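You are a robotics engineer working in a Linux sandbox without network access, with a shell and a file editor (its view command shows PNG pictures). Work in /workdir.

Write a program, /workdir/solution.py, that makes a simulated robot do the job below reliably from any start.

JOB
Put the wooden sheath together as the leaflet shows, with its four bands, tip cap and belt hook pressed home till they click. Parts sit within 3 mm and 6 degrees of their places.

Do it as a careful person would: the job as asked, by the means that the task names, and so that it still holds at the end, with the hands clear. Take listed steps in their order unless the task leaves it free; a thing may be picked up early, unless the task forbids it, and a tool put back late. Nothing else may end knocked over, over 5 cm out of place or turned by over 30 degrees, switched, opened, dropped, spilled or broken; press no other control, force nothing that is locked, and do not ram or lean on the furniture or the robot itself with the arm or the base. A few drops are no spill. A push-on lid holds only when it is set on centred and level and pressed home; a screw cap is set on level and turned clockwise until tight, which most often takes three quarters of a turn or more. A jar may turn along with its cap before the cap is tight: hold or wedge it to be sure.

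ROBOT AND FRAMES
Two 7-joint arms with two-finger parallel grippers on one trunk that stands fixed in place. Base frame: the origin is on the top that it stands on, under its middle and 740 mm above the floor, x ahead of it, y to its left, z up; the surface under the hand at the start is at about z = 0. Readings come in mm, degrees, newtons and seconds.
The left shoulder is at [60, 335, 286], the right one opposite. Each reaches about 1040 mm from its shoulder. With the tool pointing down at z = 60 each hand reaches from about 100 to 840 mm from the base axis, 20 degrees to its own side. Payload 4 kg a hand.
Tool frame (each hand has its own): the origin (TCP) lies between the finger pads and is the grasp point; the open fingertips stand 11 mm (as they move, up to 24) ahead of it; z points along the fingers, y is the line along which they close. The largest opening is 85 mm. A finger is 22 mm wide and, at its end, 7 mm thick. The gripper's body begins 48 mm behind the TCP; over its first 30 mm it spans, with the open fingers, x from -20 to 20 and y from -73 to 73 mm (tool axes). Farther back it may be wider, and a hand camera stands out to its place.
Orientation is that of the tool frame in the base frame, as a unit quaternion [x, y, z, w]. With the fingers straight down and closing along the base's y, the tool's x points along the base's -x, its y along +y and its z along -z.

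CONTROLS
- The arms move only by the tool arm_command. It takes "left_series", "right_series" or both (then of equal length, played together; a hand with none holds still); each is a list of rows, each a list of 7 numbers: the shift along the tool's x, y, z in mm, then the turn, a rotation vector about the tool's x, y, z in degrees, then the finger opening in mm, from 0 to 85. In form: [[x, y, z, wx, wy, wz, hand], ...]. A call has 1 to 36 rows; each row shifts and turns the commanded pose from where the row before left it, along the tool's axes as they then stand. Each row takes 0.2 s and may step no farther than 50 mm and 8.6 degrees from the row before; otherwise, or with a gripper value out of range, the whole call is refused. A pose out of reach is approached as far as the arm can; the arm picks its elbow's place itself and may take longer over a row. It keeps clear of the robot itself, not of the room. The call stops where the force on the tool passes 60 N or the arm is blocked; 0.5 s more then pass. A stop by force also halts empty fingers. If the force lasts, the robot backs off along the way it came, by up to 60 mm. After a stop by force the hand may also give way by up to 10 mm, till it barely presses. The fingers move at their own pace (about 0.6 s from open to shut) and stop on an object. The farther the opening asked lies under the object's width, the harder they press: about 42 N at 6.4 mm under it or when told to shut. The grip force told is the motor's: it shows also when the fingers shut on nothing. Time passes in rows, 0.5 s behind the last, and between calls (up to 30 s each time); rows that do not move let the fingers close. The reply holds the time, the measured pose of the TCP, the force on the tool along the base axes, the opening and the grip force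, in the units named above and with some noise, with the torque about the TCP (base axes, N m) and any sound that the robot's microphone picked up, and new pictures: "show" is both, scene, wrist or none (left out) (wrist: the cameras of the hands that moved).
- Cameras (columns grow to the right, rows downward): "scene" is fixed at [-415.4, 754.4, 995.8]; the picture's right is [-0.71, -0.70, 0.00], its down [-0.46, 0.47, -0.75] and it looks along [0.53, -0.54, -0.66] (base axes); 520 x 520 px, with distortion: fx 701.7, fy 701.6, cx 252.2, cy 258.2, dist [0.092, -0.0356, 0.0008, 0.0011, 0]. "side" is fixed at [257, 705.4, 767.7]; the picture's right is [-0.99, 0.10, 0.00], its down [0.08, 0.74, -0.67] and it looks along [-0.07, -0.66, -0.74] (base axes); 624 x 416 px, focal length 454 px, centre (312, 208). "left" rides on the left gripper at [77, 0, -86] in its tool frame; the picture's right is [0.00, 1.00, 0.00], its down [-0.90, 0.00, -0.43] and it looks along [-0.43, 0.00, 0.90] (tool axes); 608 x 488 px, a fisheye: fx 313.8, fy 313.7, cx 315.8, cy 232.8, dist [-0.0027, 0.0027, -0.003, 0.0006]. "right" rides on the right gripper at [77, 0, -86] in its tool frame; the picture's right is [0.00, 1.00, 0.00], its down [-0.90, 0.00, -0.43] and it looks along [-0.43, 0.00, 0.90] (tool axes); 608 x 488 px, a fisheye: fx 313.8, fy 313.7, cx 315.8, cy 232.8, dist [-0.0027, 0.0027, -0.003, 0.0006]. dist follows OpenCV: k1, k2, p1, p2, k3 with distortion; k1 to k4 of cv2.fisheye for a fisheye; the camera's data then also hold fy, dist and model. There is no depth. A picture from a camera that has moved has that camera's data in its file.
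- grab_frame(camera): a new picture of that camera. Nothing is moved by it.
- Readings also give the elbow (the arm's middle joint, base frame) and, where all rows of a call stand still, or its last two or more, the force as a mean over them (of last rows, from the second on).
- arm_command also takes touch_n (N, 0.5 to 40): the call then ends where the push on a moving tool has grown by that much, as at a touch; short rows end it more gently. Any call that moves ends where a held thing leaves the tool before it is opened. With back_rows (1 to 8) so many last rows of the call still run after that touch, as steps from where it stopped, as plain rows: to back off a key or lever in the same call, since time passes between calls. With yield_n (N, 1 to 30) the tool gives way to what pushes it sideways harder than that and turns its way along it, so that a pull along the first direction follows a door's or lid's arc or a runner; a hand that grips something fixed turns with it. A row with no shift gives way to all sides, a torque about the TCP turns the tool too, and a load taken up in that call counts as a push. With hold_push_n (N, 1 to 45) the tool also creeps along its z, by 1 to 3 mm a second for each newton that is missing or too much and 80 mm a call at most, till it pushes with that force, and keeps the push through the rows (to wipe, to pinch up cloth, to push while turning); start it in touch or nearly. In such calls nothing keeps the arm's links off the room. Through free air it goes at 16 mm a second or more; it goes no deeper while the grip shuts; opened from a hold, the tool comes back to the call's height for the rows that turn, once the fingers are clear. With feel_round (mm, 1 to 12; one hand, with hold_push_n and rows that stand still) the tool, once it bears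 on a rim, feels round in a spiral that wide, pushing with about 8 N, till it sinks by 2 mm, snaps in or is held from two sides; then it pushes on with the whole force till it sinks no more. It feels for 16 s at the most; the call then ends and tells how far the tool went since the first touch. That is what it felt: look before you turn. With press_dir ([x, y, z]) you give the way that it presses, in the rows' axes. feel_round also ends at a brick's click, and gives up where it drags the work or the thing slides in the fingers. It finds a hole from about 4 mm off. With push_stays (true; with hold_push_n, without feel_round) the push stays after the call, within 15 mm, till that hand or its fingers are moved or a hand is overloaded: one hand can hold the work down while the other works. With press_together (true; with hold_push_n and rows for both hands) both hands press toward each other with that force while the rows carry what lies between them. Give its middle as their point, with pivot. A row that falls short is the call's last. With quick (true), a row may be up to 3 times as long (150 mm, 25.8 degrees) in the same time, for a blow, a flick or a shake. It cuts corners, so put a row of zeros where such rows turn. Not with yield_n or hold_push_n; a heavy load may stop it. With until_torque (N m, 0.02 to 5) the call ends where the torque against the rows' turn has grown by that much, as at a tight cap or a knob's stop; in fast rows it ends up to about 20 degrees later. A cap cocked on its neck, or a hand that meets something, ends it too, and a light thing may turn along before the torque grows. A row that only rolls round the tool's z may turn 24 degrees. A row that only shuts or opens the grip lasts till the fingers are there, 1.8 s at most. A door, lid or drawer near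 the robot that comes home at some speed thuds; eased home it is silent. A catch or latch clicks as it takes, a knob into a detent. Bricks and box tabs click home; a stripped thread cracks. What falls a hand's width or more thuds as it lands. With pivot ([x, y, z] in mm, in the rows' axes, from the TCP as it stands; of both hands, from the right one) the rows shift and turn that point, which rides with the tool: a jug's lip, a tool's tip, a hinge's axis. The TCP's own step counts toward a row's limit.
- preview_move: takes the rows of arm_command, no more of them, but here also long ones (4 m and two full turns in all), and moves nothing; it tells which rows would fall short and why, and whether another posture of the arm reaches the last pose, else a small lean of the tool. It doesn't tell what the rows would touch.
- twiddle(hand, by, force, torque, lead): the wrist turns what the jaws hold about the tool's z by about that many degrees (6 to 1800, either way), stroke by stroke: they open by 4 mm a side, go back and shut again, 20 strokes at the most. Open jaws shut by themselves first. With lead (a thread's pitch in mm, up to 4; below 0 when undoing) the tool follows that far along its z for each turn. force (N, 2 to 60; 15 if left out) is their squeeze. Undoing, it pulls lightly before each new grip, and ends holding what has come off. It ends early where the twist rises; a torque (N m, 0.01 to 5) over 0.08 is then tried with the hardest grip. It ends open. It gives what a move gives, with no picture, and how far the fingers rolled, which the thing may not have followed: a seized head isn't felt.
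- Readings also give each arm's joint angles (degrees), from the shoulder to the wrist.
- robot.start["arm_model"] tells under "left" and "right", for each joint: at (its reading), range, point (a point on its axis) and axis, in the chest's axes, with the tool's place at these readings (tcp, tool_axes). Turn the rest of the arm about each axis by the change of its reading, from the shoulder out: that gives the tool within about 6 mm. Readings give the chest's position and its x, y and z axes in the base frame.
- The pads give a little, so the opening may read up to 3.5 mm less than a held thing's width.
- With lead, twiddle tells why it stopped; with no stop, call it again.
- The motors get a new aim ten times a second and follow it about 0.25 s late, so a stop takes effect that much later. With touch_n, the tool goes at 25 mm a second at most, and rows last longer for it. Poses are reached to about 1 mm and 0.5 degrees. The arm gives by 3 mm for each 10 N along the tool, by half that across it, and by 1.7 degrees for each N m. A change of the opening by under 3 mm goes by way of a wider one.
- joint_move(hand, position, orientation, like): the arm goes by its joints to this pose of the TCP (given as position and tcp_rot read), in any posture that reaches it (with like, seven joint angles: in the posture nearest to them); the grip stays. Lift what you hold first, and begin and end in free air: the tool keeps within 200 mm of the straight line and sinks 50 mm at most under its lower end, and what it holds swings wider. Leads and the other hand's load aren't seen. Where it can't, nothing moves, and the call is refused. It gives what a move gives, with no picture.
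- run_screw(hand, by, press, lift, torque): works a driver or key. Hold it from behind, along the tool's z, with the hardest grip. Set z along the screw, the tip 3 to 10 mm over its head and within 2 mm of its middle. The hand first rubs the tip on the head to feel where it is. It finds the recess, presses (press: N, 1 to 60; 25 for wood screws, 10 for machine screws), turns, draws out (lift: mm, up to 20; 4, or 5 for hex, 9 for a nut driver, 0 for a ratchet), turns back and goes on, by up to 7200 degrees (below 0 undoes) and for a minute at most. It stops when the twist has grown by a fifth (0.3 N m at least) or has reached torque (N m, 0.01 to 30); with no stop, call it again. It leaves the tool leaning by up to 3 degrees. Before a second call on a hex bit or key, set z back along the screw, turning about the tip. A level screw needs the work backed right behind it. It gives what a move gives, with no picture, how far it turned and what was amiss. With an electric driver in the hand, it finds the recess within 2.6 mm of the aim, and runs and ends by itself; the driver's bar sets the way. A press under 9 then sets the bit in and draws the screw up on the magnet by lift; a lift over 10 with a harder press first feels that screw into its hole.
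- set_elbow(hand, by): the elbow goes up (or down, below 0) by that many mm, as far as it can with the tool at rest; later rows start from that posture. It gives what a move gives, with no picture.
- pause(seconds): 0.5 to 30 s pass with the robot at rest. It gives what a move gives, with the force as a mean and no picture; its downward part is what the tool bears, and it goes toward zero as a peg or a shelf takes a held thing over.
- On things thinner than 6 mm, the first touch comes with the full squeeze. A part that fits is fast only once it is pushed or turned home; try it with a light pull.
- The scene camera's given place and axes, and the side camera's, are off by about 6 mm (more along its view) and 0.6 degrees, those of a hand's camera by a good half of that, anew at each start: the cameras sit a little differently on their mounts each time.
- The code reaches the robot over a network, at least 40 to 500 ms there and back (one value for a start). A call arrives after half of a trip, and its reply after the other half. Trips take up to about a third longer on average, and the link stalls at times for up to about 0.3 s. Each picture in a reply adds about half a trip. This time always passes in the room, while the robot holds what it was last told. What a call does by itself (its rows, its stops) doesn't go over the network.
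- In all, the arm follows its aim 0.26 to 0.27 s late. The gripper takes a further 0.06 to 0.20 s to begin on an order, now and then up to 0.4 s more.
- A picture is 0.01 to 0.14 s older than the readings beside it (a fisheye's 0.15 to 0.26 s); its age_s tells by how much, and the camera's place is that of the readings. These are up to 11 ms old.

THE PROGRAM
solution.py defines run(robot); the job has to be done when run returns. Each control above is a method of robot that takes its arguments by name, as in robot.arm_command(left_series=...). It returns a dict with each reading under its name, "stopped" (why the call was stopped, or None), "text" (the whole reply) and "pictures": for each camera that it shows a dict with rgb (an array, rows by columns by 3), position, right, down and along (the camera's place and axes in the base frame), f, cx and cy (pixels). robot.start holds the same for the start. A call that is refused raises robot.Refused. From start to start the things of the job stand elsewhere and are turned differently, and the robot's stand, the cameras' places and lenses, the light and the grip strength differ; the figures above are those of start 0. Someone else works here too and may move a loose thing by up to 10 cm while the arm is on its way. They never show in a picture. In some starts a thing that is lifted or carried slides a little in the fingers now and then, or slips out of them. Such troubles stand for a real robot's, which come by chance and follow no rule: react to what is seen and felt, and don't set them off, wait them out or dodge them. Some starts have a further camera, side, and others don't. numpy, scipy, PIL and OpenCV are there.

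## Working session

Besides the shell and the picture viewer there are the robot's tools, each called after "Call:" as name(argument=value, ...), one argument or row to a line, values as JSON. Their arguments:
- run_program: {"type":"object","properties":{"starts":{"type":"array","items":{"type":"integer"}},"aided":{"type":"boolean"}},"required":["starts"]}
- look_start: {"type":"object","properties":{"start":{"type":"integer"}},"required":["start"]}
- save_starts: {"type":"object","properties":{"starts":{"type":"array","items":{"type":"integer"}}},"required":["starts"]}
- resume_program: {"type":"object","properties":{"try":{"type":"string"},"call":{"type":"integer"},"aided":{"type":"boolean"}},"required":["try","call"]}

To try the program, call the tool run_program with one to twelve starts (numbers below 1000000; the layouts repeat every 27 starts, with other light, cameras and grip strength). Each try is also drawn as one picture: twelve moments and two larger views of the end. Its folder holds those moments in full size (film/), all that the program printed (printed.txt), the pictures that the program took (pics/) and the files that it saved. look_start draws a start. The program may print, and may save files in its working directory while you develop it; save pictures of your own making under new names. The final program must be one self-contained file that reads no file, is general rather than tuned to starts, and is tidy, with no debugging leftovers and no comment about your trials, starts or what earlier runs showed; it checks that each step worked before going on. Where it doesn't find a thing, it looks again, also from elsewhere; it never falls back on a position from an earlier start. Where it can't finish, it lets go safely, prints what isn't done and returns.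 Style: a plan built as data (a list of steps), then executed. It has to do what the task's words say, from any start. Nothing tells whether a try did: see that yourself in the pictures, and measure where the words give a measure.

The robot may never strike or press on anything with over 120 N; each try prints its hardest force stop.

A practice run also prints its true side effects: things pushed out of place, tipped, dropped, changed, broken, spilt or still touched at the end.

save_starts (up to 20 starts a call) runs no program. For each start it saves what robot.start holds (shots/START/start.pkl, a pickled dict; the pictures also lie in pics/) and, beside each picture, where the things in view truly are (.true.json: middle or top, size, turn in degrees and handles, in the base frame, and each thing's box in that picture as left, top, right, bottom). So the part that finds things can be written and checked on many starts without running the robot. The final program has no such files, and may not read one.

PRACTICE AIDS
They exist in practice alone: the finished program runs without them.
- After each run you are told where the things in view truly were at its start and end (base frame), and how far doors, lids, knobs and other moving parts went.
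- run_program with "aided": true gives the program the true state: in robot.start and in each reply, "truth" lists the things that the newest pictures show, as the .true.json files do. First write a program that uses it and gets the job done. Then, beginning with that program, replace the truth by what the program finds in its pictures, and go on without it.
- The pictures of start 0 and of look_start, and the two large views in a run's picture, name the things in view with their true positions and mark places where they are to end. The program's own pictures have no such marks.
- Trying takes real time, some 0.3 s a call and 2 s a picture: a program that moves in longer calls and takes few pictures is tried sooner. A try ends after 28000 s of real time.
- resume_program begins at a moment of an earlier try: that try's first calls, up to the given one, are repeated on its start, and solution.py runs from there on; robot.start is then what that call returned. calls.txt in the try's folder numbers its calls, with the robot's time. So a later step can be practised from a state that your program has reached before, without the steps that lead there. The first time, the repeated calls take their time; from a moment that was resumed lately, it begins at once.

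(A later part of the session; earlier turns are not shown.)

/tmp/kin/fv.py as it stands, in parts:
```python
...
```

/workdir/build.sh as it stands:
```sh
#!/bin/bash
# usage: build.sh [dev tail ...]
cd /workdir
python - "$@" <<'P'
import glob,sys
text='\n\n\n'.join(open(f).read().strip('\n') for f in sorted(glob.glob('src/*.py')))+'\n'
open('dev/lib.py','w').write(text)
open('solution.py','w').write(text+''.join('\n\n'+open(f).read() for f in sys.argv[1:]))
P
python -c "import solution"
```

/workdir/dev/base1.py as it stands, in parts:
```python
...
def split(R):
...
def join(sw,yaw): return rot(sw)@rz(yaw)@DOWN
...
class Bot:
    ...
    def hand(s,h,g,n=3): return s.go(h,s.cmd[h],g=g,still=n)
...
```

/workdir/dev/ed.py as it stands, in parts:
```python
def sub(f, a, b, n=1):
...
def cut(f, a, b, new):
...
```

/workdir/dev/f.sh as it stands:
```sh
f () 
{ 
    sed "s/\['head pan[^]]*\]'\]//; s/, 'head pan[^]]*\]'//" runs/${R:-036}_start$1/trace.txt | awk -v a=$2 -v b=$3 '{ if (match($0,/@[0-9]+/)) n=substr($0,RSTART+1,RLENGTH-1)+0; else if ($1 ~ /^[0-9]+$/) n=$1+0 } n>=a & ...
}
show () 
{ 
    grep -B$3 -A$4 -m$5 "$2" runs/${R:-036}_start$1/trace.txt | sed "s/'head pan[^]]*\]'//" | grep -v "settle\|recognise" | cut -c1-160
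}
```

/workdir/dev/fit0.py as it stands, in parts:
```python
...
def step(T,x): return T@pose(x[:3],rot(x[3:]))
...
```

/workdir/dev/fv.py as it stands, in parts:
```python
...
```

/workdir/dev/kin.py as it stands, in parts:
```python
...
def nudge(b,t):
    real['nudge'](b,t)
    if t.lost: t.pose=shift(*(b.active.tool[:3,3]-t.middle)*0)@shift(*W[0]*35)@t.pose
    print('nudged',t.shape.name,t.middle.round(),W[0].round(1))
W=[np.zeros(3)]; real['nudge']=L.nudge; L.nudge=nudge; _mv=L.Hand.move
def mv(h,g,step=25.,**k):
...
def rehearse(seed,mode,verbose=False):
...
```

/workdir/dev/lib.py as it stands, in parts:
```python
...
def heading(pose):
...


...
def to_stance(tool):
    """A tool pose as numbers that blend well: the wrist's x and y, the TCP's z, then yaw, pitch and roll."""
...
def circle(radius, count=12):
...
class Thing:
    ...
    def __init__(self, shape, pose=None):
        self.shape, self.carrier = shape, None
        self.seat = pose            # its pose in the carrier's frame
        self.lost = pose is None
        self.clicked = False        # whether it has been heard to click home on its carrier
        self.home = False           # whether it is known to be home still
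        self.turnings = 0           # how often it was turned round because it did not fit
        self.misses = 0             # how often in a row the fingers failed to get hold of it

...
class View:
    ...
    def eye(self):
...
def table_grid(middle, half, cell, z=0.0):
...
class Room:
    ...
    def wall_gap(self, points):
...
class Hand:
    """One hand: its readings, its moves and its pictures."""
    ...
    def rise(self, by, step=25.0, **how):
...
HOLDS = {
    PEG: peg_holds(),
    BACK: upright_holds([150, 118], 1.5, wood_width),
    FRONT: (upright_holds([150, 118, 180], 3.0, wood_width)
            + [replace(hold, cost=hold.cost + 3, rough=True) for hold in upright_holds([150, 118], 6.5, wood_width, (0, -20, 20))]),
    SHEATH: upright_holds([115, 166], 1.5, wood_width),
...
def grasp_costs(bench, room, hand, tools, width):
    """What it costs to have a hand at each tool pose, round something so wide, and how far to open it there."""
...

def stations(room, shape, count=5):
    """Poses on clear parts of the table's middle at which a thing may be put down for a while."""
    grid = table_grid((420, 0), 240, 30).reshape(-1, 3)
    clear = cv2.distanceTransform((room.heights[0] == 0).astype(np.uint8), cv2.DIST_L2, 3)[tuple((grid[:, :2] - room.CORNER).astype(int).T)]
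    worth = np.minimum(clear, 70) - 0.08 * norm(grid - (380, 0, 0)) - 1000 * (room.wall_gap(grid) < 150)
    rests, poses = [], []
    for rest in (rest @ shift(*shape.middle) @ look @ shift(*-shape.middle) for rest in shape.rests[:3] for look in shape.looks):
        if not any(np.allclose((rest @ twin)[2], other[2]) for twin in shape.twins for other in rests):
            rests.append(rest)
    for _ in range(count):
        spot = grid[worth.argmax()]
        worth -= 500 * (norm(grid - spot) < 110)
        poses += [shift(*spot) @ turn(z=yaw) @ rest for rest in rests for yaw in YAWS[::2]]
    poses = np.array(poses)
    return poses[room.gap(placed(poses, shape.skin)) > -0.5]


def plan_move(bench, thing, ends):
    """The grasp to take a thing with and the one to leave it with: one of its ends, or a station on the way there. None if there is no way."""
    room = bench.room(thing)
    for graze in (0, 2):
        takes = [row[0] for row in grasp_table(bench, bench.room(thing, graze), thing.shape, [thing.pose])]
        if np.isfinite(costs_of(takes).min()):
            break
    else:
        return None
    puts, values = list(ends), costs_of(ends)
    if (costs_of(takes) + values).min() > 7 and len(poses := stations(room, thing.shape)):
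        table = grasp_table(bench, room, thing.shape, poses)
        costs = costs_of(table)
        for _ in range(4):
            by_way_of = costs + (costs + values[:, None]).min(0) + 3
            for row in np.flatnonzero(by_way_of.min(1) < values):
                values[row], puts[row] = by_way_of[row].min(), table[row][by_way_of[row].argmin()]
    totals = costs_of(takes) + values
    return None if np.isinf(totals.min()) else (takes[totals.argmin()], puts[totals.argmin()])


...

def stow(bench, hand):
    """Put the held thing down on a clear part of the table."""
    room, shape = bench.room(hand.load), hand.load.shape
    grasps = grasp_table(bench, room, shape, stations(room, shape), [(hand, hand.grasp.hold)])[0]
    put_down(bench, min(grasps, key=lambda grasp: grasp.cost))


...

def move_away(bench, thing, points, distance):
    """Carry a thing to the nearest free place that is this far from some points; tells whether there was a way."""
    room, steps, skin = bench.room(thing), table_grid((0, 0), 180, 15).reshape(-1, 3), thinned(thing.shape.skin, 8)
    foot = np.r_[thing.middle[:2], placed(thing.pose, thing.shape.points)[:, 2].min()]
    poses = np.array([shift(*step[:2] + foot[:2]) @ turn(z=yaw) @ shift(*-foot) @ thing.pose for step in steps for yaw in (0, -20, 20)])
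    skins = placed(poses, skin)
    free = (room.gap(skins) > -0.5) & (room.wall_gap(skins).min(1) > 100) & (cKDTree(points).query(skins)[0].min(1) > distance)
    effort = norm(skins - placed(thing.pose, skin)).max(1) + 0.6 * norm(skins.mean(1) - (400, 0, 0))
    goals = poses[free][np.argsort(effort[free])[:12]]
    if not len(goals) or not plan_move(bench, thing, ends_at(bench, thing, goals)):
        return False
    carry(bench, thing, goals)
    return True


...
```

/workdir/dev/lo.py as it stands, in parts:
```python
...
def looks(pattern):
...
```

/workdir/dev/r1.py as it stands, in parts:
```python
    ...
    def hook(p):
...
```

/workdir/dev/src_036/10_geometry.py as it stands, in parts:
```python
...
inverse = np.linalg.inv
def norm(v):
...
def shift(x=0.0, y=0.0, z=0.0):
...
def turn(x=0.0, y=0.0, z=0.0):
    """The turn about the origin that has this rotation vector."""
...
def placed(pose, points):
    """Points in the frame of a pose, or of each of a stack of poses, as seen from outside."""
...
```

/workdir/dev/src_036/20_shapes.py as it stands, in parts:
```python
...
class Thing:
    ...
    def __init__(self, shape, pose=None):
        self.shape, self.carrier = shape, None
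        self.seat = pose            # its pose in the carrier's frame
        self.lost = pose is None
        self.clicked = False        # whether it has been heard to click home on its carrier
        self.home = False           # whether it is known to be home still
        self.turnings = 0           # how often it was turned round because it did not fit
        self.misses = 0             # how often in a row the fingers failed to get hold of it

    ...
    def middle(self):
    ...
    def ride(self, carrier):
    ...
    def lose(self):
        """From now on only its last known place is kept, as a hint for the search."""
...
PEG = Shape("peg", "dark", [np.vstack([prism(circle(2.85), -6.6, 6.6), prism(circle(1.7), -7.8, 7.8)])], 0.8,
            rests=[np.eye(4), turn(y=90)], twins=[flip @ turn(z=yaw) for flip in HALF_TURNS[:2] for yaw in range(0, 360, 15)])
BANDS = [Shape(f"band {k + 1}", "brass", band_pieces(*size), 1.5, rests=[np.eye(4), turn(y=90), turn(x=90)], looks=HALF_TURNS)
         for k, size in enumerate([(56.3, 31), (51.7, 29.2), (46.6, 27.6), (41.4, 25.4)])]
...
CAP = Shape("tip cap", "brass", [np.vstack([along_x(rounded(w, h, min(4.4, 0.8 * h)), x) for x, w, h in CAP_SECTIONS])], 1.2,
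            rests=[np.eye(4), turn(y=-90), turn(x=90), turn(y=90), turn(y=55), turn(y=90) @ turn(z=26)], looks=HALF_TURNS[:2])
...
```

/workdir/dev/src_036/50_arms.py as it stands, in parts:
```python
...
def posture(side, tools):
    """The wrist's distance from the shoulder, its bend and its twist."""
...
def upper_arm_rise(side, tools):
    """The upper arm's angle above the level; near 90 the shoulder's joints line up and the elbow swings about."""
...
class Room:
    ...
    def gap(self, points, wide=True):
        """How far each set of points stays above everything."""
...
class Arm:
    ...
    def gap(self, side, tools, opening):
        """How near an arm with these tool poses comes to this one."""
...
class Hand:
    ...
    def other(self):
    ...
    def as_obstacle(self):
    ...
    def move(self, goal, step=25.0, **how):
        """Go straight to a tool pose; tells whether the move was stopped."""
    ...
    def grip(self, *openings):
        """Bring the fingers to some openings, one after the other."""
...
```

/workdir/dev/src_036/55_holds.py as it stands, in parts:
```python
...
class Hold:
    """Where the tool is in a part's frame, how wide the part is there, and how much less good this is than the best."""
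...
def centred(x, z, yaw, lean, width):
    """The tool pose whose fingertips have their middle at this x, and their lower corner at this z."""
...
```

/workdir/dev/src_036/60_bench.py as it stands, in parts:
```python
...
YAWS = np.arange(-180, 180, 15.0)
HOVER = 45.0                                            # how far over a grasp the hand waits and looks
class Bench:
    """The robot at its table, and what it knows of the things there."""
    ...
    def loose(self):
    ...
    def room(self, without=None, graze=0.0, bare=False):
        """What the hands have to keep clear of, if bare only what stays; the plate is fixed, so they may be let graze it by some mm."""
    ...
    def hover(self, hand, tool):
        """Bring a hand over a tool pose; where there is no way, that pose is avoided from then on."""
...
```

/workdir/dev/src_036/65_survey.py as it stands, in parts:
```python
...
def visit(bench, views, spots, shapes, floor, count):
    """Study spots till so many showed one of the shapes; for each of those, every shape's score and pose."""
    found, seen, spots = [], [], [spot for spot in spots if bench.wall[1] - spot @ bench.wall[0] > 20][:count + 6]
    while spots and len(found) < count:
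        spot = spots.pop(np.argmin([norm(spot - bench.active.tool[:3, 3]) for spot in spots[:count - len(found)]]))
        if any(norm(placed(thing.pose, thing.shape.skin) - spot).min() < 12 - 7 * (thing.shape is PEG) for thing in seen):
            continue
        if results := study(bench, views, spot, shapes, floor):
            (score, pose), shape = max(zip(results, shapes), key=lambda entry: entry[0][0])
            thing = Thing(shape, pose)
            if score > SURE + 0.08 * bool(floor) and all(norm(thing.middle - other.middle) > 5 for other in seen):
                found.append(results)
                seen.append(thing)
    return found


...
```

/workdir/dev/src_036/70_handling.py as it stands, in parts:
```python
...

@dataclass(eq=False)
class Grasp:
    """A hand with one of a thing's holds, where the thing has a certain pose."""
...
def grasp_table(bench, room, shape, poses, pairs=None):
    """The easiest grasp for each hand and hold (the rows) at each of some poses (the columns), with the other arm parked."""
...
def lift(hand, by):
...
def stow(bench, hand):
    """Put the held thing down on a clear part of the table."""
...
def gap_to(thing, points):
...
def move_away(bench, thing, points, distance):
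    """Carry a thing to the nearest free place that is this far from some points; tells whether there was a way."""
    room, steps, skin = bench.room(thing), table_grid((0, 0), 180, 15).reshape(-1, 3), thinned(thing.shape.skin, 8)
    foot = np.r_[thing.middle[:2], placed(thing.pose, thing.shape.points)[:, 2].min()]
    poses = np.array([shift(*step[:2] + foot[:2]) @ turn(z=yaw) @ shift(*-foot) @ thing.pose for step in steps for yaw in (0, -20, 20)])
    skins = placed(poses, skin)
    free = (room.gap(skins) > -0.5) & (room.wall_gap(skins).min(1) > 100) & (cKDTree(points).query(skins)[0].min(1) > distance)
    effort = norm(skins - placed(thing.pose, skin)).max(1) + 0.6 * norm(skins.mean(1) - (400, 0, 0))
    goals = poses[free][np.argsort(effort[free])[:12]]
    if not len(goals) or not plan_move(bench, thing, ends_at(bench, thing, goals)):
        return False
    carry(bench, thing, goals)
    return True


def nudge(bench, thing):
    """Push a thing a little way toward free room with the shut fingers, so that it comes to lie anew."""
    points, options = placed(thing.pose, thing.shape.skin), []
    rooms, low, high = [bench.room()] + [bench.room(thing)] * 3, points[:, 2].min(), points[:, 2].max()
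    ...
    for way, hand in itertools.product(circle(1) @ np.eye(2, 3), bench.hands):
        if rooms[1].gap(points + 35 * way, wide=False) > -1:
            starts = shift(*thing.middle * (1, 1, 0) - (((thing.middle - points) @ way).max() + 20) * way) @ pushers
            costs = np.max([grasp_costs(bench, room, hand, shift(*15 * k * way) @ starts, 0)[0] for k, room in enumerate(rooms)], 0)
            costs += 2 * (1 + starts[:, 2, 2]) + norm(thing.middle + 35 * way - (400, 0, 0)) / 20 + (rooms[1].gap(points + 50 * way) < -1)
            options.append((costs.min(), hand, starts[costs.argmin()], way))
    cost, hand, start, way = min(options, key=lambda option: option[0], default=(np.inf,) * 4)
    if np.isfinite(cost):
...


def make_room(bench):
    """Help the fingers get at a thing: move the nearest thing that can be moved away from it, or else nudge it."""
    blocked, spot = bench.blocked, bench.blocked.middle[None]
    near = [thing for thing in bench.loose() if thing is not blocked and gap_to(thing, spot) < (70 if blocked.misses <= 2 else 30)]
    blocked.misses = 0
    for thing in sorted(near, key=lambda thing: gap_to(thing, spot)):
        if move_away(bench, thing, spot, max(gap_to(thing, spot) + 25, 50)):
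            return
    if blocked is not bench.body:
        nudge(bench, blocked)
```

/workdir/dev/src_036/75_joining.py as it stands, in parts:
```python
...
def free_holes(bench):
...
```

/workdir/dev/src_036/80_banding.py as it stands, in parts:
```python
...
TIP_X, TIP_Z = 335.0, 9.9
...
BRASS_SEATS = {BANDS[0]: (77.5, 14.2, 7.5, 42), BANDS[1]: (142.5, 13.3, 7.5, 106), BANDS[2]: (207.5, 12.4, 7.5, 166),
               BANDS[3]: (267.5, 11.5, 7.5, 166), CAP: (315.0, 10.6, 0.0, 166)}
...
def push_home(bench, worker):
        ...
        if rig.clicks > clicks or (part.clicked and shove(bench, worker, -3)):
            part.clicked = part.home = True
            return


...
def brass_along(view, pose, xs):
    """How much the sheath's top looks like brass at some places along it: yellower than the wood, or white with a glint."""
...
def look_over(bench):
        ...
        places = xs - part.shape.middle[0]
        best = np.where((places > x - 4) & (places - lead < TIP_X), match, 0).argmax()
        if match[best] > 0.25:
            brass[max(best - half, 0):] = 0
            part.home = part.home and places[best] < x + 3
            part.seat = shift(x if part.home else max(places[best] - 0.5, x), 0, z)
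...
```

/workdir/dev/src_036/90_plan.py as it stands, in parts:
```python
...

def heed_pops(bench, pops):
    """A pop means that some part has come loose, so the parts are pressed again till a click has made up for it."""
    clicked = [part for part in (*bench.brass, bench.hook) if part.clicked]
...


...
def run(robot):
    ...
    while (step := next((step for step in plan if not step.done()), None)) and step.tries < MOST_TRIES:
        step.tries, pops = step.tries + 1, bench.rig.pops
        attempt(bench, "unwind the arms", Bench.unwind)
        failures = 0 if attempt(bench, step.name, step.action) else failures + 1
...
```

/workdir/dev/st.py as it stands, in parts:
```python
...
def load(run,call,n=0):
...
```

```bash
cd /workdir; cat dev/lo.py | head -30; cat > dev/lo4.py <<'E'
from lo import *
xs=np.arange(50,400,.5)
rows=[]
for n,k,v,pose,O,l in looks(sys.argv[1]):
    brass=brass_along(v,pose,xs); b0=brass.copy()
    seats=[float(s) for s in l.split('seats')[1].strip()[1:-1].split()]; cnt=len(seats); out=[]
    for shape,s in list(zip((*BANDS,CAP),seats))[::-1]:
        (x,z,lead,_),half=BRASS_SEATS[shape],round(np.ptp(shape.points[:,0]))
        match = np.convolve(brass, np.r_[np.full(6, -1 / 12), np.full(2 * half + 1, 0.5 / half), np.full(6, -1 / 12)], "same")
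        places=xs-shape.middle[0]; best=np.where((places>x-4)&(places-lead<335),match,0).argmax(); brass[max(best-half,0):]=0
        at=match[np.abs(places-x-.5)<1.6].max()
        if s<20 and (at<0.55 or match[best]-at>0.04): print(n,k,shape.name,s,f'best {places[best]-x:.1f} {match[best]:.2f} at seat {at:.2f}',''.join(str(min(9,int(10*b))) for b in b0[np.abs(places-x)<20][::2]))
E
cd dev; OMP_NUM_THREADS=1 python lo4.py '03[3-6]_*'
```

```text
import sys,re,glob,pickle; sys.path.insert(0,'/workdir/dev')
from fv import *
def looks(pattern):
    for d in sorted(glob.glob('/workdir/runs/'+pattern)):
        try: L=open(d+'/trace.txt').read().split('\n'); F=pickle.load(open(d+'/fits.pkl','rb'))
        except Exception: continue
        for i,l in enumerate(L):
            if l.strip().startswith('seats'):
                j=i-1
                while 'fit#' not in L[j]: j-=1
                k=int(re.search(r'fit#(\d+)',L[j])[1]); f=F[k]; sh,V,O=get(f)
                yield d.split('/')[-1],k,V[0],f['after'],O,l.strip()
def unroll(v,pose):
    xs=np.arange(40,380,.5); ys=np.arange(34,-34,-.5)
    P=np.stack(np.broadcast_arrays(xs[None],ys[:,None],np.interp(xs,(77,325),(29.5,22))[None]),-1)
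    return v.sample(v.rgb,placed(pose,P.reshape(-1,3)).reshape(P.shape))
if __name__=='__main__':
    ims=[]
    for n,k,v,pose,O,l in looks(sys.argv[1]):
        im=unroll(v,pose).copy(); cv2.putText(im,f'{n[9:]}#{k} {l[6:]}',(2,12),0,.45,(0,255,255),1); ims.append(im)
        for x in (77.5,142.5,207.5,267.5,315): im[-6:,int((x-40)*2)]=(255,0,0)
    print(len(ims)); sheet(ims[:36],'/workdir/pics/a.png',3)
033_start0 62 band 3 6.5 best 5.5 0.85 at seat 0.33 0000000000000000079999999999999998100000
033_start0 62 band 1 4.5 best 5.0 0.87 at seat 0.37 0000000000000000099999999999999982000000
033_start11 50 tip cap -3.6 best -3.6 0.17 at seat 0.08 9999999999999999999999000000000000000000
033_start11 59 tip cap -0.1 best -2.6 0.84 at seat 0.67 5444499999999999999999999999999999600000
033_start15 62 band 1 3.5 best 3.5 0.89 at seat 0.54 0000000000000000999999999999999920000000
033_start15 63 band 1 3.0 best 3.5 0.89 at seat 0.62 0000000000000005999999999999999610000000
033_start7 46 band 2 4.5 best 3.5 0.75 at seat 0.53 0000000000000005999999999999999931000000
033_start7 48 band 2 6.0 best 5.5 0.89 at seat 0.33 0000000000000000069999999999999996000000
033_start7 62 band 2 0.0 best 4.0 0.78 at seat 0.56 0000000000000016999999999999999900000000
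033_start7 64 band 3 6.0 best 5.5 0.85 at seat 0.35 0000000000000000199999999999999995000000
033_start9 51 tip cap -0.1 best -3.6 0.61 at seat 0.45 9998888999999999999999999999999999910000
```

```bash
cd /workdir/dev; sed -i "s/if l.strip().startswith('seats'):/if ' seats [' in l:/" lo.py;  OMP_NUM_THREADS=1 python lo4.py '03[4-6]_*'
```

```text
035_start0 57 tip cap 6.9 best 7.4 0.66 at seat 0.55 0000221112999999999999999999999999999999
035_start0 62 tip cap 0.0 best -3.6 0.54 at seat 0.52 4449999999999999999999999999999996555563
035_start1 56 band 4 4.5 best 5.0 0.48 at seat 0.37 0000000005544449999999999996666990000000
035_start1 56 band 2 0.0 best -3.0 0.60 at seat 0.50 0000000222431222999999999000000000000000
035_start1 57 band 4 0.0 best 0.5 0.44 at seat 0.44 0000000014423348999999999995555684000000
035_start24 32 band 1 3.0 best 3.5 0.88 at seat 0.60 0000000000000005999999999999999710000000
035_start24 34 band 1 2.0 best 2.5 0.84 at seat 0.79 0000000000000059999999999999999100000000
036_start14 47 band 3 0.0 best 0.0 0.54 at seat 0.54 0000000122224799994444499953111120000000
036_start14 47 band 2 0.0 best 0.0 0.49 at seat 0.49 0000000013333559999964444991000000000000
036_start14 55 band 4 7.0 best 7.5 0.44 at seat 0.43 0000000233222359933333999999633333100000
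036_start14 55 band 2 0.0 best 0.5 0.54 at seat 0.54 0000000112333779999993333993100000000000
036_start14 56 band 4 0.0 best -1.5 0.55 at seat 0.54 0000000005423339999999999932223500000000
036_start17 58 band 4 7.0 best 7.5 0.48 at seat 0.43 0000000222222999999999999999988899900000
036_start17 68 band 4 0.0 best 0.5 0.46 at seat 0.46 0000000333333999999999999999977789900000
036_start24 57 tip cap 0.0 best 1.9 0.53 at seat 0.53 7789999999999999999999999999999998888890
036_start5 48 band 4 7.5 best 8.0 0.49 at seat 0.44 0000000122223999999999999999998889940000
```

```bash
cd /workdir; for f in runs/03[3-6]*/trace.txt; do echo $(dirname $f | sed 's/runs\///') $(grep "likeness belt" $f | awk '{print $4}'); done | awk 'NF>1' | column -c 160; source dev/f.sh; f 17 749 895 | grep -v "settle" | grep -v "^  *[0-9]* [lr] .*touch $" | head -70
```

```text
== press band 4 home @749 t=1153 cpu=52
    fit#58 confirm sheath support 0.88 d [-2.0 -0.0  0.0] [-0.0  0.0 -0.3] at [395.9 -15.5  16.5] -91.33 T [396 -16  22] -91 0
    home [1, 1, 1, 0, 0]    seats [0.0 0.0 0.0 7.0]
  take @756 sheath left lean 25 w49 open 65 cost 0.5 at [388.6 -18.5  26.9] yaw -91
    fit#59 confirm sheath support 0.57 d [ 0.0 -0.0  0.0] [-0.0 -0.0 -0.4] at [395.9 -15.5  16.5] -91.68 T [396 -16  22] -91 0
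  push_home @776 
  shove @776 6 from [274.2   0.2  11.8]
      777 r [ 385.6 -139.8   28.1] F [ 0.1 -1.4 -0.4] T [-5  0 -1] w 42.6  
      778 r [ 386.7 -136.5   28.3] F [-0.3 -1.3  0.2] T [-3  0  1] w 42.6 touch ['row 11 (right hand): force']
  shove @778 9 from [274.5  -0.0  12.5]
      779 r [ 386.6 -136.5   28.2] F [ 0.2 -0.5 -0.1] T [-5  1  0] w 42.6  
      780 r [ 388.0 -131.6   27.6] F [ 0.3 -0.3 -0.3] T [-1  0  1] w 42.6 touch ['row 13 (right hand): force']
  slide_along @780 [274.2   0.2  12.2] -> 271.5 11.5
  lay_down @781 
  let_go @783 right F [-0.8 -3.0  1.9]
  let_go @784 left F [ 0.0 -1.4  0.7]
  take_off @786 
    fit#60 confirm sheath support 0.90 d [ 1.7 -0.4  0.0] [-0.0 -0.0  0.1] at [394.8 -17.7  16.5] -91.29 T [395 -18  22] -91 0
    home [1, 1, 1, 0, 0]    seats [0.0 0.0 0.0 1.0]
  take @793 sheath left lean 25 w49 open 65 cost 0.8 at [387.5 -20.6  26.9] yaw -91
    fit#61 confirm sheath support 0.65 d [0.0 0.3 0.0] [-0.0 -0.0 -0.3] at [395.1 -17.7  16.5] -91.62 T [395 -18  22] -91 0
  slide_along @815 [268.4   0.7  11.6] -> 357.5 11.5
  lay_down @816 
      818 l [387.7 -20.9  27.6] F [-0.1  0.7 -2.2] T [-7  0 -2] w 48.2 touch ['row 10 (left hand): force']
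  let_go @818 left F [-0.1  0.7 -2.2]
  stow @820 
  put_down @820 right lean 25 w43 open 59 cost 0.0 at [277.1  12.3  26.0] yaw -120
      829 r [276.7  12.7  26.7] F [-0.1  0.1  0.4] T [-1 -2  0] w 42.8 touch ['row 6 (right hand): force']
  let_go @829 right F [-0.1  0.1  0.4]
== slide band 4 on @831 t=1293 cpu=54
    fit#62 confirm sheath support 0.91 d [0.1 0.5 0.0] [-0.0 -0.0  0.4] at [395.5 -17.9  16.5] -90.99 T [396 -18  22] -91 0
    home [1, 1, 1, 0, 0]    seats [0.0 0.0 0.0]
  take @835 band 4 right lean 25 w43 open 59 cost 0.0 at [277.1  12.3  26.0] yaw -120
    fit#63 confirm band 4 support 0.76 d [-0.1 -0.7  0.0] [ 0.0  0.0 -0.4] at [269.5   0.5  12.7] -120.40 T [270   1  13] -116 90
  put_down @847 right lean 25 w43 open 59 cost 0.1 at [ 257.7 -112.9   26.0] yaw -30
      852 r [ 256.5 -113.6   26.5] F [ 0.1 -0.5  0.8] T [0 0 0] w 43.1 touch ['row 6 (right hand): force']
  let_go @852 right F [ 0.1 -0.5  0.8]
  take @854 band 4 right lean 25 w43 open 59 cost 0.0 at [ 282.3 -127.1   26.0] yaw 150
    fit#64 confirm band 4 support 0.76 d [-2.0 -1.2  0.0] [ 0.0 -0.0  0.5] at [ 267.6 -120.1   12.7] -29.49 T [ 268 -121   13] -16 90
  take @870 sheath left lean 25 w49 open 65 cost 0.8 at [388.2 -20.9  26.9] yaw -91
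    fit#65 confirm sheath support 0.61 d [0.0 0.3 0.0] [-0.0 -0.0 -0.3] at [395.8 -17.9  16.5] -91.30 T [396 -18  22] -91 0
    fit#66 look_in_hand sheath support 0.57 d [-1.5 -0.0 -0.1] [ 0.0 -0.1  0.1] at [394.8 -19.7  62.8] -91.14 T [395 -19  68] -91 1
    fit#67 look_in_hand band 4 support 0.58 d [ 0.3  0.0 -0.0] [-0.0  0.4  0.0] at [ 383.1 -209.3   57.7] -91.20 T [ 383 -210   58] 118 90
  slide_along @886 [346.4   0.1   9.4] -> 336.5 9.9
  slide_along @887 [336.1   0.6   9.3] -> 326.5 11.8
  push_home @888 
  slide_along @888 [327.1  -0.7  10.6] -> 271.5 11.5
  shove @889 6 from [271.3  -0.6  12.1]
      890 r [ 385.4 -141.5   73.8] F [-0.3  0.2 -1.9] T [-5  5 -2] w 42.8  
      891 r [ 385.5 -142.3   73.2] F [ 0.0  0.1 -1.3] T [-2  0 -2] w 42.8  
      892 r [ 386.4 -133.0   72.3] F [ 0.0 -0.5  1.4] T [-7  0  2] w 42.8 touch ['heard: snap', 'row 18 (right hand): force']
  lay_down @892 
  let_go @892 right F [ 0.0 -0.5  1.4]
  let_go @895 left F [-0.9 -1.3  2.0]bash: column: command not found
```

```bash
cd /workdir; for f in runs/03[3-6]*/trace.txt; do echo $(dirname $f | sed 's/runs\///') $(grep "likeness belt" $f | awk '{print $4}'); done | awk 'NF>1' | paste - - -
```

```text
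033_start11 0.77 0.55	033_start15 0.69 0.53 0.72 0.55	033_start26 0.85 0.66
033_start8 0.72 0.51	033_start9 0.90 0.68	035_start0 0.69 0.54
035_start1 0.87 0.69 0.86 0.68	035_start16 0.73 0.52	035_start20 0.71 0.51
035_start3 0.69 0.55	035_start6 0.87 0.65	036_start10 0.69 0.57
036_start12 0.87 0.67	036_start13 0.82 0.65	036_start17 0.72 0.53
036_start18 0.70 0.58	036_start2 0.81 0.61	036_start24 0.78 0.56
036_start25 0.60 0.48	036_start4 0.68 0.55	036_start5 0.72 0.56
036_start7 0.52 0.34		
```

```bash
cd /workdir; cat dev/ed.py; cat > /tmp/e.py <<'E'
import sys; sys.path.insert(0,'/workdir/dev')
from ed import *
sub('80_banding','''        best = np.where((places > x - 4) & (places - lead < TIP_X), match, 0).argmax()
''','''        likely = 0.17 * (np.abs(places - x - 0.5) < 1.6)        # where glints blur a part's ends, its seat is the best guess
        best = np.where((places > x - 4) & (places - lead < TIP_X), match + likely, 0).argmax()
''')
sub('80_banding','part.home = part.home and places[best] < x + 3','part.home = part.home and (part.pulled or places[best] < x + 3)')
sub('80_banding','''            part.clicked = part.home = True
            return
''','''            part.clicked, part.home, part.pulled = True, True, rig.clicks == clicks
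            return
''')
sub('20_shapes','''        self.turnings = 0 ''','''        self.pulled = False         # whether that has been tried with a pull
        self.turnings = 0 ''')
sub('90_plan','''        step.tries, pops = step.tries + 1, bench.rig.pops
''','''        step.tries, clicks, pops = step.tries + 1, bench.rig.clicks, bench.rig.pops
''')
sub('90_plan','''        heed_pops(bench, pops)
    for''','''        if (bench.rig.clicks, bench.rig.pops) != (clicks, pops):
            heed_pops(bench, pops)
    for''')
sub('65_survey','all(norm(thing.middle - other.middle) > 5 for other in seen)','all(norm(thing.middle - other.middle) > 14 - 9 * (shape is PEG) for other in seen)')
sub('70_handling','''def nudge(bench, thing):''','''def snatch(bench, thing):
    """Grip a thing askew, as an arm best can, and put it down in easy reach; tells whether there was a way."""
    points, holds = placed(thing.pose, thing.shape.points), []
    for yaw, lean in itertools.product(YAWS, (0, 30, -30, -45, -60)):
        width = np.ptp(points @ turn(z=yaw)[:3, 1])
        tool = shift(*thing.middle[:2]) @ turn(z=yaw) @ centred(lean / 10, max(thing.middle[2] - 6, 0.6), 0, lean, width)
        holds.append(Hold(inverse(thing.pose) @ tool, width, width / 5))
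    grasps = grasp_table(bench, bench.room(thing), thing.shape, [thing.pose], itertools.product(bench.hands, holds))
    grasp = min((row[0] for row in grasps), key=lambda grasp: grasp.cost)
    if np.isinf(grasp.cost):
        return False
    hand, thing.pose = grasp.hand, grasp.pose
    hand.opening = grasp.opening
    bench.hover(hand, grasp.tool)
    hand.move(grasp.tool, 5, touch_n=5)
    hand.grip(0.0)
    thing.ride(hand)
    hand.load, hand.gripped, hand.grasp = thing, 5.0, grasp
    lift(hand, HOVER)
    stow(bench, hand)
    thing.lose()
    return True


def nudge(bench, thing):''')
sub('70_handling','''        if rooms[1].gap(points + 35 * way, wide=False) > -1:
''','''        far = norm(thing.middle + 35 * way - EASY_REACH)
        if rooms[1].gap(points + 35 * way, wide=False) > -1 and far < max(norm(thing.middle - EASY_REACH) + 5, 450):
''')
sub('70_handling','norm(thing.middle + 35 * way - (400, 0, 0)) / 20','far / 20')
sub('70_handling','norm(skins.mean(1) - (400, 0, 0))','norm(skins.mean(1) - EASY_REACH)')
sub('70_handling','''@dataclass(eq=False)
class Grasp:''','''EASY_REACH = np.array([400.0, 0.0, 0.0])


@dataclass(eq=False)
class Grasp:''')
cut('70_handling','def make_room(bench):',None,'''def make_room(bench):
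    """Help the fingers get at a thing: move the nearest thing that can be moved away from it, or else shift the thing itself."""
    blocked, spot, missed = bench.blocked, bench.blocked.middle[None], bench.blocked.misses > 2
    near = [thing for thing in bench.loose() if thing is not blocked and gap_to(thing, spot) < (30 if missed else 70)]
    blocked.misses = 0
    if blocked.shape.colour != "wood" and not missed and snatch(bench, blocked):
        return
    for thing in sorted(near, key=lambda thing: gap_to(thing, spot)):
        if move_away(bench, thing, spot, max(gap_to(thing, spot) + 25, 50)):
            return
    if blocked is not bench.body:
        nudge(bench, blocked)
''')
E
python /tmp/e.py; tail -30 src/70_handling.py
```

```text
def sub(f, a, b, n=1):
    s = open(f'/workdir/src/{f}.py').read(); assert s.count(a) >= 1, (f, a); open(f'/workdir/src/{f}.py', 'w').write(s.replace(a, b) if n == 0 else s.replace(a, b, n))
def cut(f, a, b, new):
    s = open(f'/workdir/src/{f}.py').read(); i = s.index(a); j = s.index(b, i + 1) if b else len(s); open(f'/workdir/src/{f}.py', 'w').write(s[:i] + new + s[j:])
    pushers = np.array([centred(0, max(0.6 * high + 0.4 * low - 2, 1.5), yaw, lean, 0) for yaw in YAWS[::2] for lean in (0, -30, 30, -55)])
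    for way, hand in itertools.product(circle(1) @ np.eye(2, 3), bench.hands):
        far = norm(thing.middle + 35 * way - EASY_REACH)
        if rooms[1].gap(points + 35 * way, wide=False) > -1 and far < max(norm(thing.middle - EASY_REACH) + 5, 450):
            starts = shift(*thing.middle * (1, 1, 0) - (((thing.middle - points) @ way).max() + 20) * way) @ pushers
            costs = np.max([grasp_costs(bench, room, hand, shift(*15 * k * way) @ starts, 0)[0] for k, room in enumerate(rooms)], 0)
            costs += 2 * (1 + starts[:, 2, 2]) + far / 20 + (rooms[1].gap(points + 50 * way) < -1)
            options.append((costs.min(), hand, starts[costs.argmin()], way))
    cost, hand, start, way = min(options, key=lambda option: option[0], default=(np.inf,) * 4)
    if np.isfinite(cost):
        hand.opening = 0.0
        bench.hover(hand, start)
        if not hand.move(start, 8, touch_n=4):
            hand.move(shift(*45 * way) @ start, 5, touch_n=8)
        hand.rise(HOVER, 12)
        thing.lose()


def make_room(bench):
    """Help the fingers get at a thing: move the nearest thing that can be moved away from it, or else shift the thing itself."""
    blocked, spot, missed = bench.blocked, bench.blocked.middle[None], bench.blocked.misses > 2
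    near = [thing for thing in bench.loose() if thing is not blocked and gap_to(thing, spot) < (30 if missed else 70)]
    blocked.misses = 0
    if blocked.shape.colour != "wood" and not missed and snatch(bench, blocked):
        return
    for thing in sorted(near, key=lambda thing: gap_to(thing, spot)):
        if move_away(bench, thing, spot, max(gap_to(thing, spot) + 25, 50)):
            return
    if blocked is not bench.body:
        nudge(bench, blocked)
```

```bash
cd /workdir; cat > /tmp/e.py <<'E'
import sys; sys.path.insert(0,'/workdir/dev')
from ed import *
cut('70_handling','def stations(','def plan_move(','''def ways_to_lie(shape):
    """A shape's steady rests, with each of its sides up that can be."""
    rests = []
    for rest in (rest @ shift(*shape.middle) @ look @ shift(*-shape.middle) for rest in shape.rests[:3] for look in shape.looks):
        if not any(np.allclose((rest @ twin)[2], other[2]) for twin in shape.twins for other in rests):
            rests.append(rest)
    return rests


def stations(room, shape, rests=None):
    """Poses on clear parts of the table's middle at which a thing may be put down for a while."""
    grid, poses = table_grid((420, 0), 240, 30).reshape(-1, 3), []
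    clear = cv2.distanceTransform((room.heights[0] == 0).astype(np.uint8), cv2.DIST_L2, 3)[tuple((grid[:, :2] - room.CORNER).astype(int).T)]
    worth = np.minimum(clear, 70) - 0.08 * norm(grid - (380, 0, 0)) - 1000 * (room.wall_gap(grid) < 150)
    for _ in range(5):
        spot = grid[worth.argmax()]
        worth -= 500 * (norm(grid - spot) < 110)
        poses += [shift(*spot) @ turn(z=yaw) @ rest for rest in rests or ways_to_lie(shape) for yaw in YAWS[::2]]
    poses = np.array(poses)
    return poses[room.gap(placed(poses, shape.skin)) > -0.5]


''')
sub('70_handling','''def stow(bench, hand):''','''def stow(bench, hand, rests=None):''')
sub('70_handling','''stations(room, shape), [(hand''','''stations(room, shape, rests), [(hand''')
sub('70_handling','''    foot = np.r_[thing.middle[:2], placed(thing.pose, thing.shape.points)[:, 2].min()]
    poses = np.array([shift(*step[:2] + foot[:2]) @ turn(z=yaw) @ shift(*-foot) @ thing.pose for step in steps for yaw in (0, -20, 20)])
''','''    spot, rest = thing.middle[:2], rest_of(thing)
    poses = np.array([shift(*step[:2] + spot) @ turn(z=yaw) @ rest for step in steps for yaw in (0, -20, 20)])
''')
sub('70_handling','''def move_away(''','''def rest_of(thing):
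    """A thing's pose if it lay as it does now, but on the table at the origin."""
    return shift(*-thing.middle[:2], -placed(thing.pose, thing.shape.points)[:, 2].min()) @ thing.pose


def move_away(''')
cut('70_handling','def snatch(',None,'''def clear_round(bench, thing):
    """Move the nearest thing that can be moved away from another; tells whether there was one."""
    spot = thing.middle[None]
    near = [other for other in bench.loose() if other is not thing and gap_to(other, spot) < (70 if thing.misses <= 2 else 30)]
    near.sort(key=lambda other: gap_to(other, spot))
    return any(move_away(bench, other, spot, max(gap_to(other, spot) + 25, 50)) for other in near)


def snatch(bench, thing):
    """Grip a small thing askew, as an arm best can, and put it down in easy reach; tells whether there was a way."""
    points, holds = placed(thing.pose, thing.shape.points), []
    for yaw, lean in itertools.product(YAWS[:1] if thing.shape is PEG and abs(thing.pose[2, 2]) > 0.9 else YAWS, (0, 30, -30, -45, -60)):
        width = np.ptp(points @ turn(z=yaw)[:3, 1])
        tool = shift(*thing.middle[:2]) @ turn(z=yaw) @ centred(lean / 10, max(thing.middle[2] - 6, 0.6), 0, lean, width)
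        holds.append(Hold(inverse(thing.pose) @ tool, width, width / 5))
    grasps = grasp_table(bench, bench.room(thing), thing.shape, [thing.pose], itertools.product(bench.hands, holds))
    grasp = min((row[0] for row in grasps), key=lambda grasp: grasp.cost)
    if np.isinf(grasp.cost):
        return False
    hand, thing.pose = grasp.hand, grasp.pose
    hand.opening, rest = grasp.opening, rest_of(thing)
    bench.hover(hand, grasp.tool)
    hand.move(grasp.tool, 5, touch_n=5)
    hand.grip(0.0)
    thing.ride(hand)
    hand.load, hand.gripped, hand.grasp = thing, HOLDS[PEG][0].width, grasp      # whatever is as wide as a peg counts as held
    lift(hand, HOVER)
    stow(bench, hand, [rest])
    thing.lose()
    return True


def nudge(bench, thing):
    """Push a thing a little way toward free room with the shut fingers, so that it comes to lie anew; tells whether there was a way."""
    points, options = placed(thing.pose, thing.shape.skin), []
    rooms, low, high = [bench.room()] + [bench.room(thing)] * 3, points[:, 2].min(), points[:, 2].max()
    pushers = np.array([centred(0, max(0.6 * high + 0.4 * low - 2, 1.5), yaw, lean, 0) for yaw in YAWS[::2] for lean in (0, -30, 30, -55)])
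    for way, hand in itertools.product(circle(1) @ np.eye(2, 3), bench.hands):
        far = norm(thing.middle + 35 * way - EASY_REACH)
        if rooms[1].gap(points + 35 * way, wide=False) > -1 and far < max(norm(thing.middle - EASY_REACH) + 5, 450):
            starts = shift(*thing.middle * (1, 1, 0) - (((thing.middle - points) @ way).max() + 20) * way) @ pushers
            costs = np.max([grasp_costs(bench, room, hand, shift(*15 * k * way) @ starts, 0)[0] for k, room in enumerate(rooms)], 0)
            costs += 2 * (1 + starts[:, 2, 2]) + far / 20 + (rooms[1].gap(points + 50 * way) < -1)
            options.append((costs.min(), hand, starts[costs.argmin()], way))
    cost, hand, start, way = min(options, key=lambda option: option[0], default=(np.inf,) * 4)
    if np.isinf(cost):
        return False
    hand.opening = 0.0
    bench.hover(hand, start)
    if not hand.move(start, 8, touch_n=4):
        hand.move(shift(*45 * way) @ start, 5, touch_n=8)
    hand.rise(HOVER, 12)
    thing.lose()
    return True


def make_room(bench):
    """Help the fingers get at a thing; each time, another remedy is tried first."""
    thing = bench.blocked
    remedies = [clear_round] + [snatch] * (thing.shape.colour != "wood") + [nudge] * (thing is not bench.body)
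    try:
        for _ in remedies:
            thing.remedies += 1
            if remedies[(thing.remedies - 1) % len(remedies)](bench, thing):
                return
    finally:
        thing.misses = 0
''')
sub('20_shapes','''        self.misses = 0 ''','''        self.remedies = 0           # how many were tried because the fingers could not get at it
        self.misses = 0 ''')
E
python /tmp/e.py; ./build.sh dev/trace.py
python - <<'E'
s=open('/workdir/dev/kin.py').read()
s=s.replace("""    real['nudge'](b,t)
    if t.lost""","""    r=real['nudge'](b,t)
    if t.lost""").replace("""    print('nudged',t.shape.name,t.middle.round(),W[0].round(1))
""","""    print('nudged',r,t.shape.name,t.middle.round(),W[0].round(1)); return r
real['snatch']=L.snatch
def snatch(b,t):
    m=t.middle; r=real['snatch'](b,t); t.lost=False; print('snatched',r,t.shape.name,m.round(),t.middle.round()); return r
L.snatch=snatch; _lift=L.lift
def lift(h,by):
    if h.rig.robot.minw[h.name]==0: h.rig.robot.minw[h.name]=h.grasp.hold.width
    return _lift(h,by)
L.lift=lift
""").replace("info={}","info={'note':''}")
open('/workdir/dev/kin.py','w').write(s)
E
cat > dev/s1.py <<'E'
from st import *
import lib as L
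for c in (1085,1100,1226):
    b=load('036_start14',c,14); b.hook.lost=False; print(b.hook.middle,heading(b.hook.pose))
    L.lift=lambda h,by:(print(h.name,to_stance(h.tool),h.grasp.hold.width,h.grasp.cost),h.rise(by)); L.Hand.has_load=lambda h:True
    print(snatch(b,b.hook),b.hook.middle,heading(b.hook.pose))
E
cd dev; export OMP_NUM_THREADS=1; time python s1.py
```

```text
[ 944.8 -158.7   13. ] 136.3298471258673
right [700.4 -17.6  28.2 150.   60.   -0. ] 28.870767438284588 3.7906169359333712
True [390. 120.  13.] -133.67015287413273
[ 944.8 -158.7   13. ] 136.3298471258673
right [700.4 -17.6  28.2 150.   60.   -0. ] 28.870767438284588 3.7906169359333712
True [390. 120.  13.] -133.67015287413273
[ 960.1 -175.6   13. ] 139.5254683044203
right [ 688.2 -102.7   27.8  165.    60.     0. ] 37.308337987884755 4.218876014184042
True [390. 120.  13.] -160.4745316955797
real	0m1.496s
user	0m1.448s
sys	0m0.044s
```

```bash
cd /workdir/dev; export OMP_NUM_THREADS=1; (python kin.py 2 29 75 27 > /tmp/a.txt 2>&1 &  python kin.py 2 58 77 35 > /tmp/b.txt 2>&1; wait); cat /tmp/a.txt /tmp/b.txt | cut -c1-900
```

```text
29 2 FAIL 40s rows 985 takes 11 1 0 0 0 0 0 0 0 0 worst 3.5 ['put peg 1 in: no way was found to move the peg', 'put peg 4 in: the right hand found no free way', 'Not done: put peg 4 in, lay the front on the pegs, slide ban']  tip cap@[377, -186, 17] peg@[396, 8, 3] back@[174, 99, 6]
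75 21 FAIL 13s rows 2894 takes 4 0 1 19 1 2 2 0 0 0 worst 2.8 ['slide band 4 on: no way was found to move the band 4', 'snatched False band 4 [386. -44.  21.] [386. -44.  21.]', 'nudged False band 4 [386. -44.  21.] [0. 0. 0.]', 'Not done: slide band 4 on, press band 4 home, slide tip cap ']  belt hook@[108, -122, 13] band 4@[386, -44, 21] front@[311, -49, 9]
27 0 OK  19s rows 2822 takes 6 1 1 7 1 2 2 2 2 2 worst 2.5 ['put peg 4 in: no way was found to move the peg', 'put the belt hook in: no way was found to move the belt hook', 'snatched True belt hook [371. 414.   9.] [ 270. -240.    9.]']  belt hook@[371, 414, 9] peg@[315, 43, 8] peg@[297, 88, 8]
58 4 FAIL 37s rows 981 takes 10 0 0 0 0 0 0 0 0 0 worst 0.8 ['put peg 4 in: no way was found to move the peg', 'snatched True peg [429. -56.   3.] [ 390. -180.    3.]', 'put peg 4 in: the left hand found no free way', 'Not done: put peg 4 in, lay the front on the pegs, slide ban']  peg@[136, 38, 8] belt hook@[159, 341, 13] peg@[429, -56, 3]
77 23 OK  13s rows 2703 takes 4 0 1 7 2 2 2 1 4 1 worst 2.8 ['slide tip cap on: no way was found to move the tip cap', 'snatched True tip cap [ 157. -238.   17.] [ 390. -120.   17.']  peg@[387, 41, 8] band 1@[370, -168, 7] tip cap@[157, -238, 17]
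35 8 OK  18s rows 3122 takes 5 0 1 8 2 2 2 2 3 3 worst 3.4 ['put the belt hook in: no way was found to move the belt hook', 'snatched True belt hook [  44. -164.   13.] [360.   0.  13.]']  belt hook@[44, -164, 13] tip cap@[755, -43, 17] peg@[165, 72, 3]
```

```bash
cd /workdir/dev; export OMP_NUM_THREADS=1; cat > k4.py <<'E'
from kin import *
_t=L.Bench.travel; F=[]
def travel(b,h,g):
    s=h.tool; r=_t(b,h,g)
    if not r or h.load: print('  travel',r,h.name,'load' if h.load else '',to_stance(s),np.array(posture(h.side,s)),'->',to_stance(g),np.array(posture(h.side,g)),'rise',upper_arm_rise(h.side,s).round(),upper_arm_rise(h.side,g).round())
    if not r: F.append((b.room(h),h.other.as_obstacle(),h.side,s,g,h.width))
    return r
L.Bench.travel=travel
b=rehearse(int(sys.argv[2]),int(sys.argv[1]),True)
print(b.wall,b.body.middle,heading(b.body.pose),[s[:2,3] for s in free_holes(b)])
pickle.dump(F,open('/tmp/F.pkl','wb'))
E
python k4.py 2 29 2>&1 | cut -c1-220 | tail -22 &  python k4.py 2 58 2>&1 | cut -c1-220 | tail -24 > /tmp/b.txt; wait; cat /tmp/b.txt
```

```text
  travel True right load [ -69.4   96.    67.  -150.    60.     0. ] [454.6  57.5 -66.5] -> [ -69.4   96.    67.  -150.    60.     0. ] [454.6  57.5 -66.5] rise 34.0 34.0
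  travel False right load [ -69.4   96.    67.  -150.    60.    -0. ] [454.6  57.5 -66.5] -> [345.   48.   72.7 -75.  -30.    0. ] [480.5  59.5  60.1] rise 34.0 47.0
put peg 4 in: the right hand found no free way
  travel True right load [ -69.4   96.    67.  -150.    60.    -0. ] [454.6  57.5 -66.5] -> [ -69.4   96.    67.  -150.    60.     0. ] [454.6  57.5 -66.5] rise 34.0 34.0
  travel False right load [ -69.4   96.    67.  -150.    60.     0. ] [454.6  57.5 -66.5] -> [267.  123.   72.7 -45.  -30.    0. ] [505.6  56.7  80.2] rise 34.0 44.0
put peg 4 in: the right hand found no free way
  travel True right load [ -69.4   96.    67.  -150.    60.     0. ] [454.6  57.5 -66.5] -> [ -69.4   96.    67.  -150.    60.     0. ] [454.6  57.5 -66.5] rise 34.0 34.0
  travel False right load [ -69.4   96.    67.  -150.    60.    -0. ] [454.6  57.5 -66.5] -> [267.    3.   72.7 -45.  -30.    0. ] [400.1  43.9  83.7] rise 34.0 53.0
put peg 4 in: the right hand found no free way
  travel True right load [ -69.4   96.    67.  -150.    60.    -0. ] [454.6  57.5 -66.5] -> [ -69.4   96.    67.  -150.    60.     0. ] [454.6  57.5 -66.5] rise 34.0 34.0
  travel False right load [ -69.4   96.    67.  -150.    60.    -0. ] [454.6  57.5 -66.5] -> [222.   45.   72.7 -15.  -30.    0. ] [416.7  37.6 105.8] rise 34.0 52.0
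put peg 4 in: the right hand found no free way
  travel True right load [ -69.4   96.    67.  -150.    60.    -0. ] [454.6  57.5 -66.5] -> [ -69.4   96.    67.  -150.    60.     0. ] [454.6  57.5 -66.5] rise 34.0 34.0
  travel False right load [ -69.4   96.    67.  -150.    60.     0. ] [454.6  57.5 -66.5] -> [222.  -75.   72.7 -15.  -30.    0. ] [311.2  29.1 110.9] rise 34.0 58.0
put peg 4 in: the right hand found no free way
  travel True right load [ -69.4   96.    67.  -150.    60.     0. ] [454.6  57.5 -66.5] -> [ -69.4   96.    67.  -150.    60.     0. ] [454.6  57.5 -66.5] rise 34.0 34.0
  travel False right load [ -69.4   96.    67.  -150.    60.     0. ] [454.6  57.5 -66.5] -> [222.  165.   72.7 -15.  -30.    0. ] [528.5  49.5 105. ] rise 34.0 42.0
put peg 4 in: the right hand found no free way
  travel True right load [ -69.4   96.    67.  -150.    60.     0. ] [454.6  57.5 -66.5] -> [ -69.4   96.    67.  -150.    60.     0. ] [454.6  57.5 -66.5] rise 34.0 34.0
Not done: put peg 4 in, lay the front on the pegs, slide band 1 on, square the halves with band 1, press band 1 home, slide band 2 on, press band 2 home, slide band 3 on, press band 3 home, slide band 4 on, press band 4 
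29 2 FAIL 39s rows 985 takes 11 1 0 0 0 0 0 0 0 0 worst 3.5 ['']  tip cap@[377, -186, 17] peg@[396, 8, 3] back@[174, 99, 6]
(array([1., 0., 0.]), np.float64(644.8233851027799)) [219.1   9.1   5.5] -102.37462828227575 [array([232. , -14.8])]
  travel True left load [198.1 -55.6  70.4 180.   45.    0. ] [414.3  41.9  62.3] -> [274.3  20.3  70.4 120.   45.    0. ] [380.7  28.5  -3.8] rise 45.0 46.0
snatched True peg [429. -56.   3.] [ 390. -180.    3.]
  travel True left load [ 385.1 -181.1   69.6 -167.5    0.    -0. ] [617.   59.9  70.3] -> [ 175.7 -237.5   69.6  150.     0.     0. ] [591.4  55.9  48.6] rise 37.0 40.0
  travel False left load [-69.4 -96.   67.  150.   60.   -0. ] [454.6  57.5  66.5] -> [ 345.  -228.    72.7   75.   -30.    -0. ] [633.4  82.8 -54.9] rise 34.0 31.0
put peg 4 in: the left hand found no free way
  travel True left load [-69.4 -96.   67.  150.   60.   -0. ] [454.6  57.5  66.5] -> [-69.4 -96.   67.  150.   60.    0. ] [454.6  57.5  66.5] rise 34.0 34.0
  travel False left load [-69.4 -96.   67.  150.   60.   -0. ] [454.6  57.5  66.5] -> [ 345.  -108.    72.7   75.   -30.    -0. ] [529.6  66.4 -57.4] rise 34.0 42.0
put peg 4 in: the left hand found no free way
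  travel True left load [-69.4 -96.   67.  150.   60.   -0. ] [454.6  57.5  66.5] -> [-69.4 -96.   67.  150.   60.    0. ] [454.6  57.5  66.5] rise 34.0 34.0
  travel False left load [-69.4 -96.   67.  150.   60.   -0. ] [454.6  57.5  66.5] -> [345.   42.   72.7  75.  -30.    0. ] [412.4  50.1 -66.1] rise 34.0 52.0
put peg 4 in: the left hand found no free way
  travel True left load [-69.4 -96.   67.  150.   60.   -0. ] [454.6  57.5  66.5] -> [-69.4 -96.   67.  150.   60.    0. ] [454.6  57.5  66.5] rise 34.0 34.0
  travel False left load [-69.4 -96.   67.  150.   60.   -0. ] [454.6  57.5  66.5] -> [ 435.   378.    72.7 -105.   -30.     0. ] [381.4  44.6  74.8] rise 34.0 54.0
put peg 4 in: the left hand found no free way
  travel True left load [-69.4 -96.   67.  150.   60.   -0. ] [454.6  57.5  66.5] -> [-69.4 -96.   67.  150.   60.    0. ] [454.6  57.5  66.5] rise 34.0 34.0
  travel False left load [-69.4 -96.   67.  150.   60.   -0. ] [454.6  57.5  66.5] -> [ 267.  -183.    72.7   45.   -30.     0. ] [560.5  64.  -79.8] rise 34.0 39.0
put peg 4 in: the left hand found no free way
  travel True left load [-69.4 -96.   67.  150.   60.   -0. ] [454.6  57.5  66.5] -> [-69.4 -96.   67.  150.   60.    0. ] [454.6  57.5  66.5] rise 34.0 34.0
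  travel False left load [-69.4 -96.   67.  150.   60.   -0. ] [454.6  57.5  66.5] -> [ 267.  -303.    72.7   45.   -30.    -0. ] [673.   82.6 -82.5] rise 34.0 25.0
put peg 4 in: the left hand found no free way
  travel True left load [-69.4 -96.   67.  150.   60.   -0. ] [454.6  57.5  66.5] -> [-69.4 -96.   67.  150.   60.    0. ] [454.6  57.5  66.5] rise 34.0 34.0
Not done: put peg 4 in, lay the front on the pegs, slide band 1 on, square the halves with band 1, press band 1 home, slide band 2 on, press band 2 home, slide band 3 on, press band 3 home, slide band 4 on, press band 4 
58 4 FAIL 36s rows 981 takes 10 0 0 0 0 0 0 0 0 0 worst 0.8 ['']  peg@[136, 38, 8] belt hook@[159, 341, 13] peg@[429, -56, 3]
(array([1., 0., 0.]), np.float64(656.6133169385744)) [222.9  61.6   5.5] -87.07913115240146 [array([ 35. , -20.5])]
```

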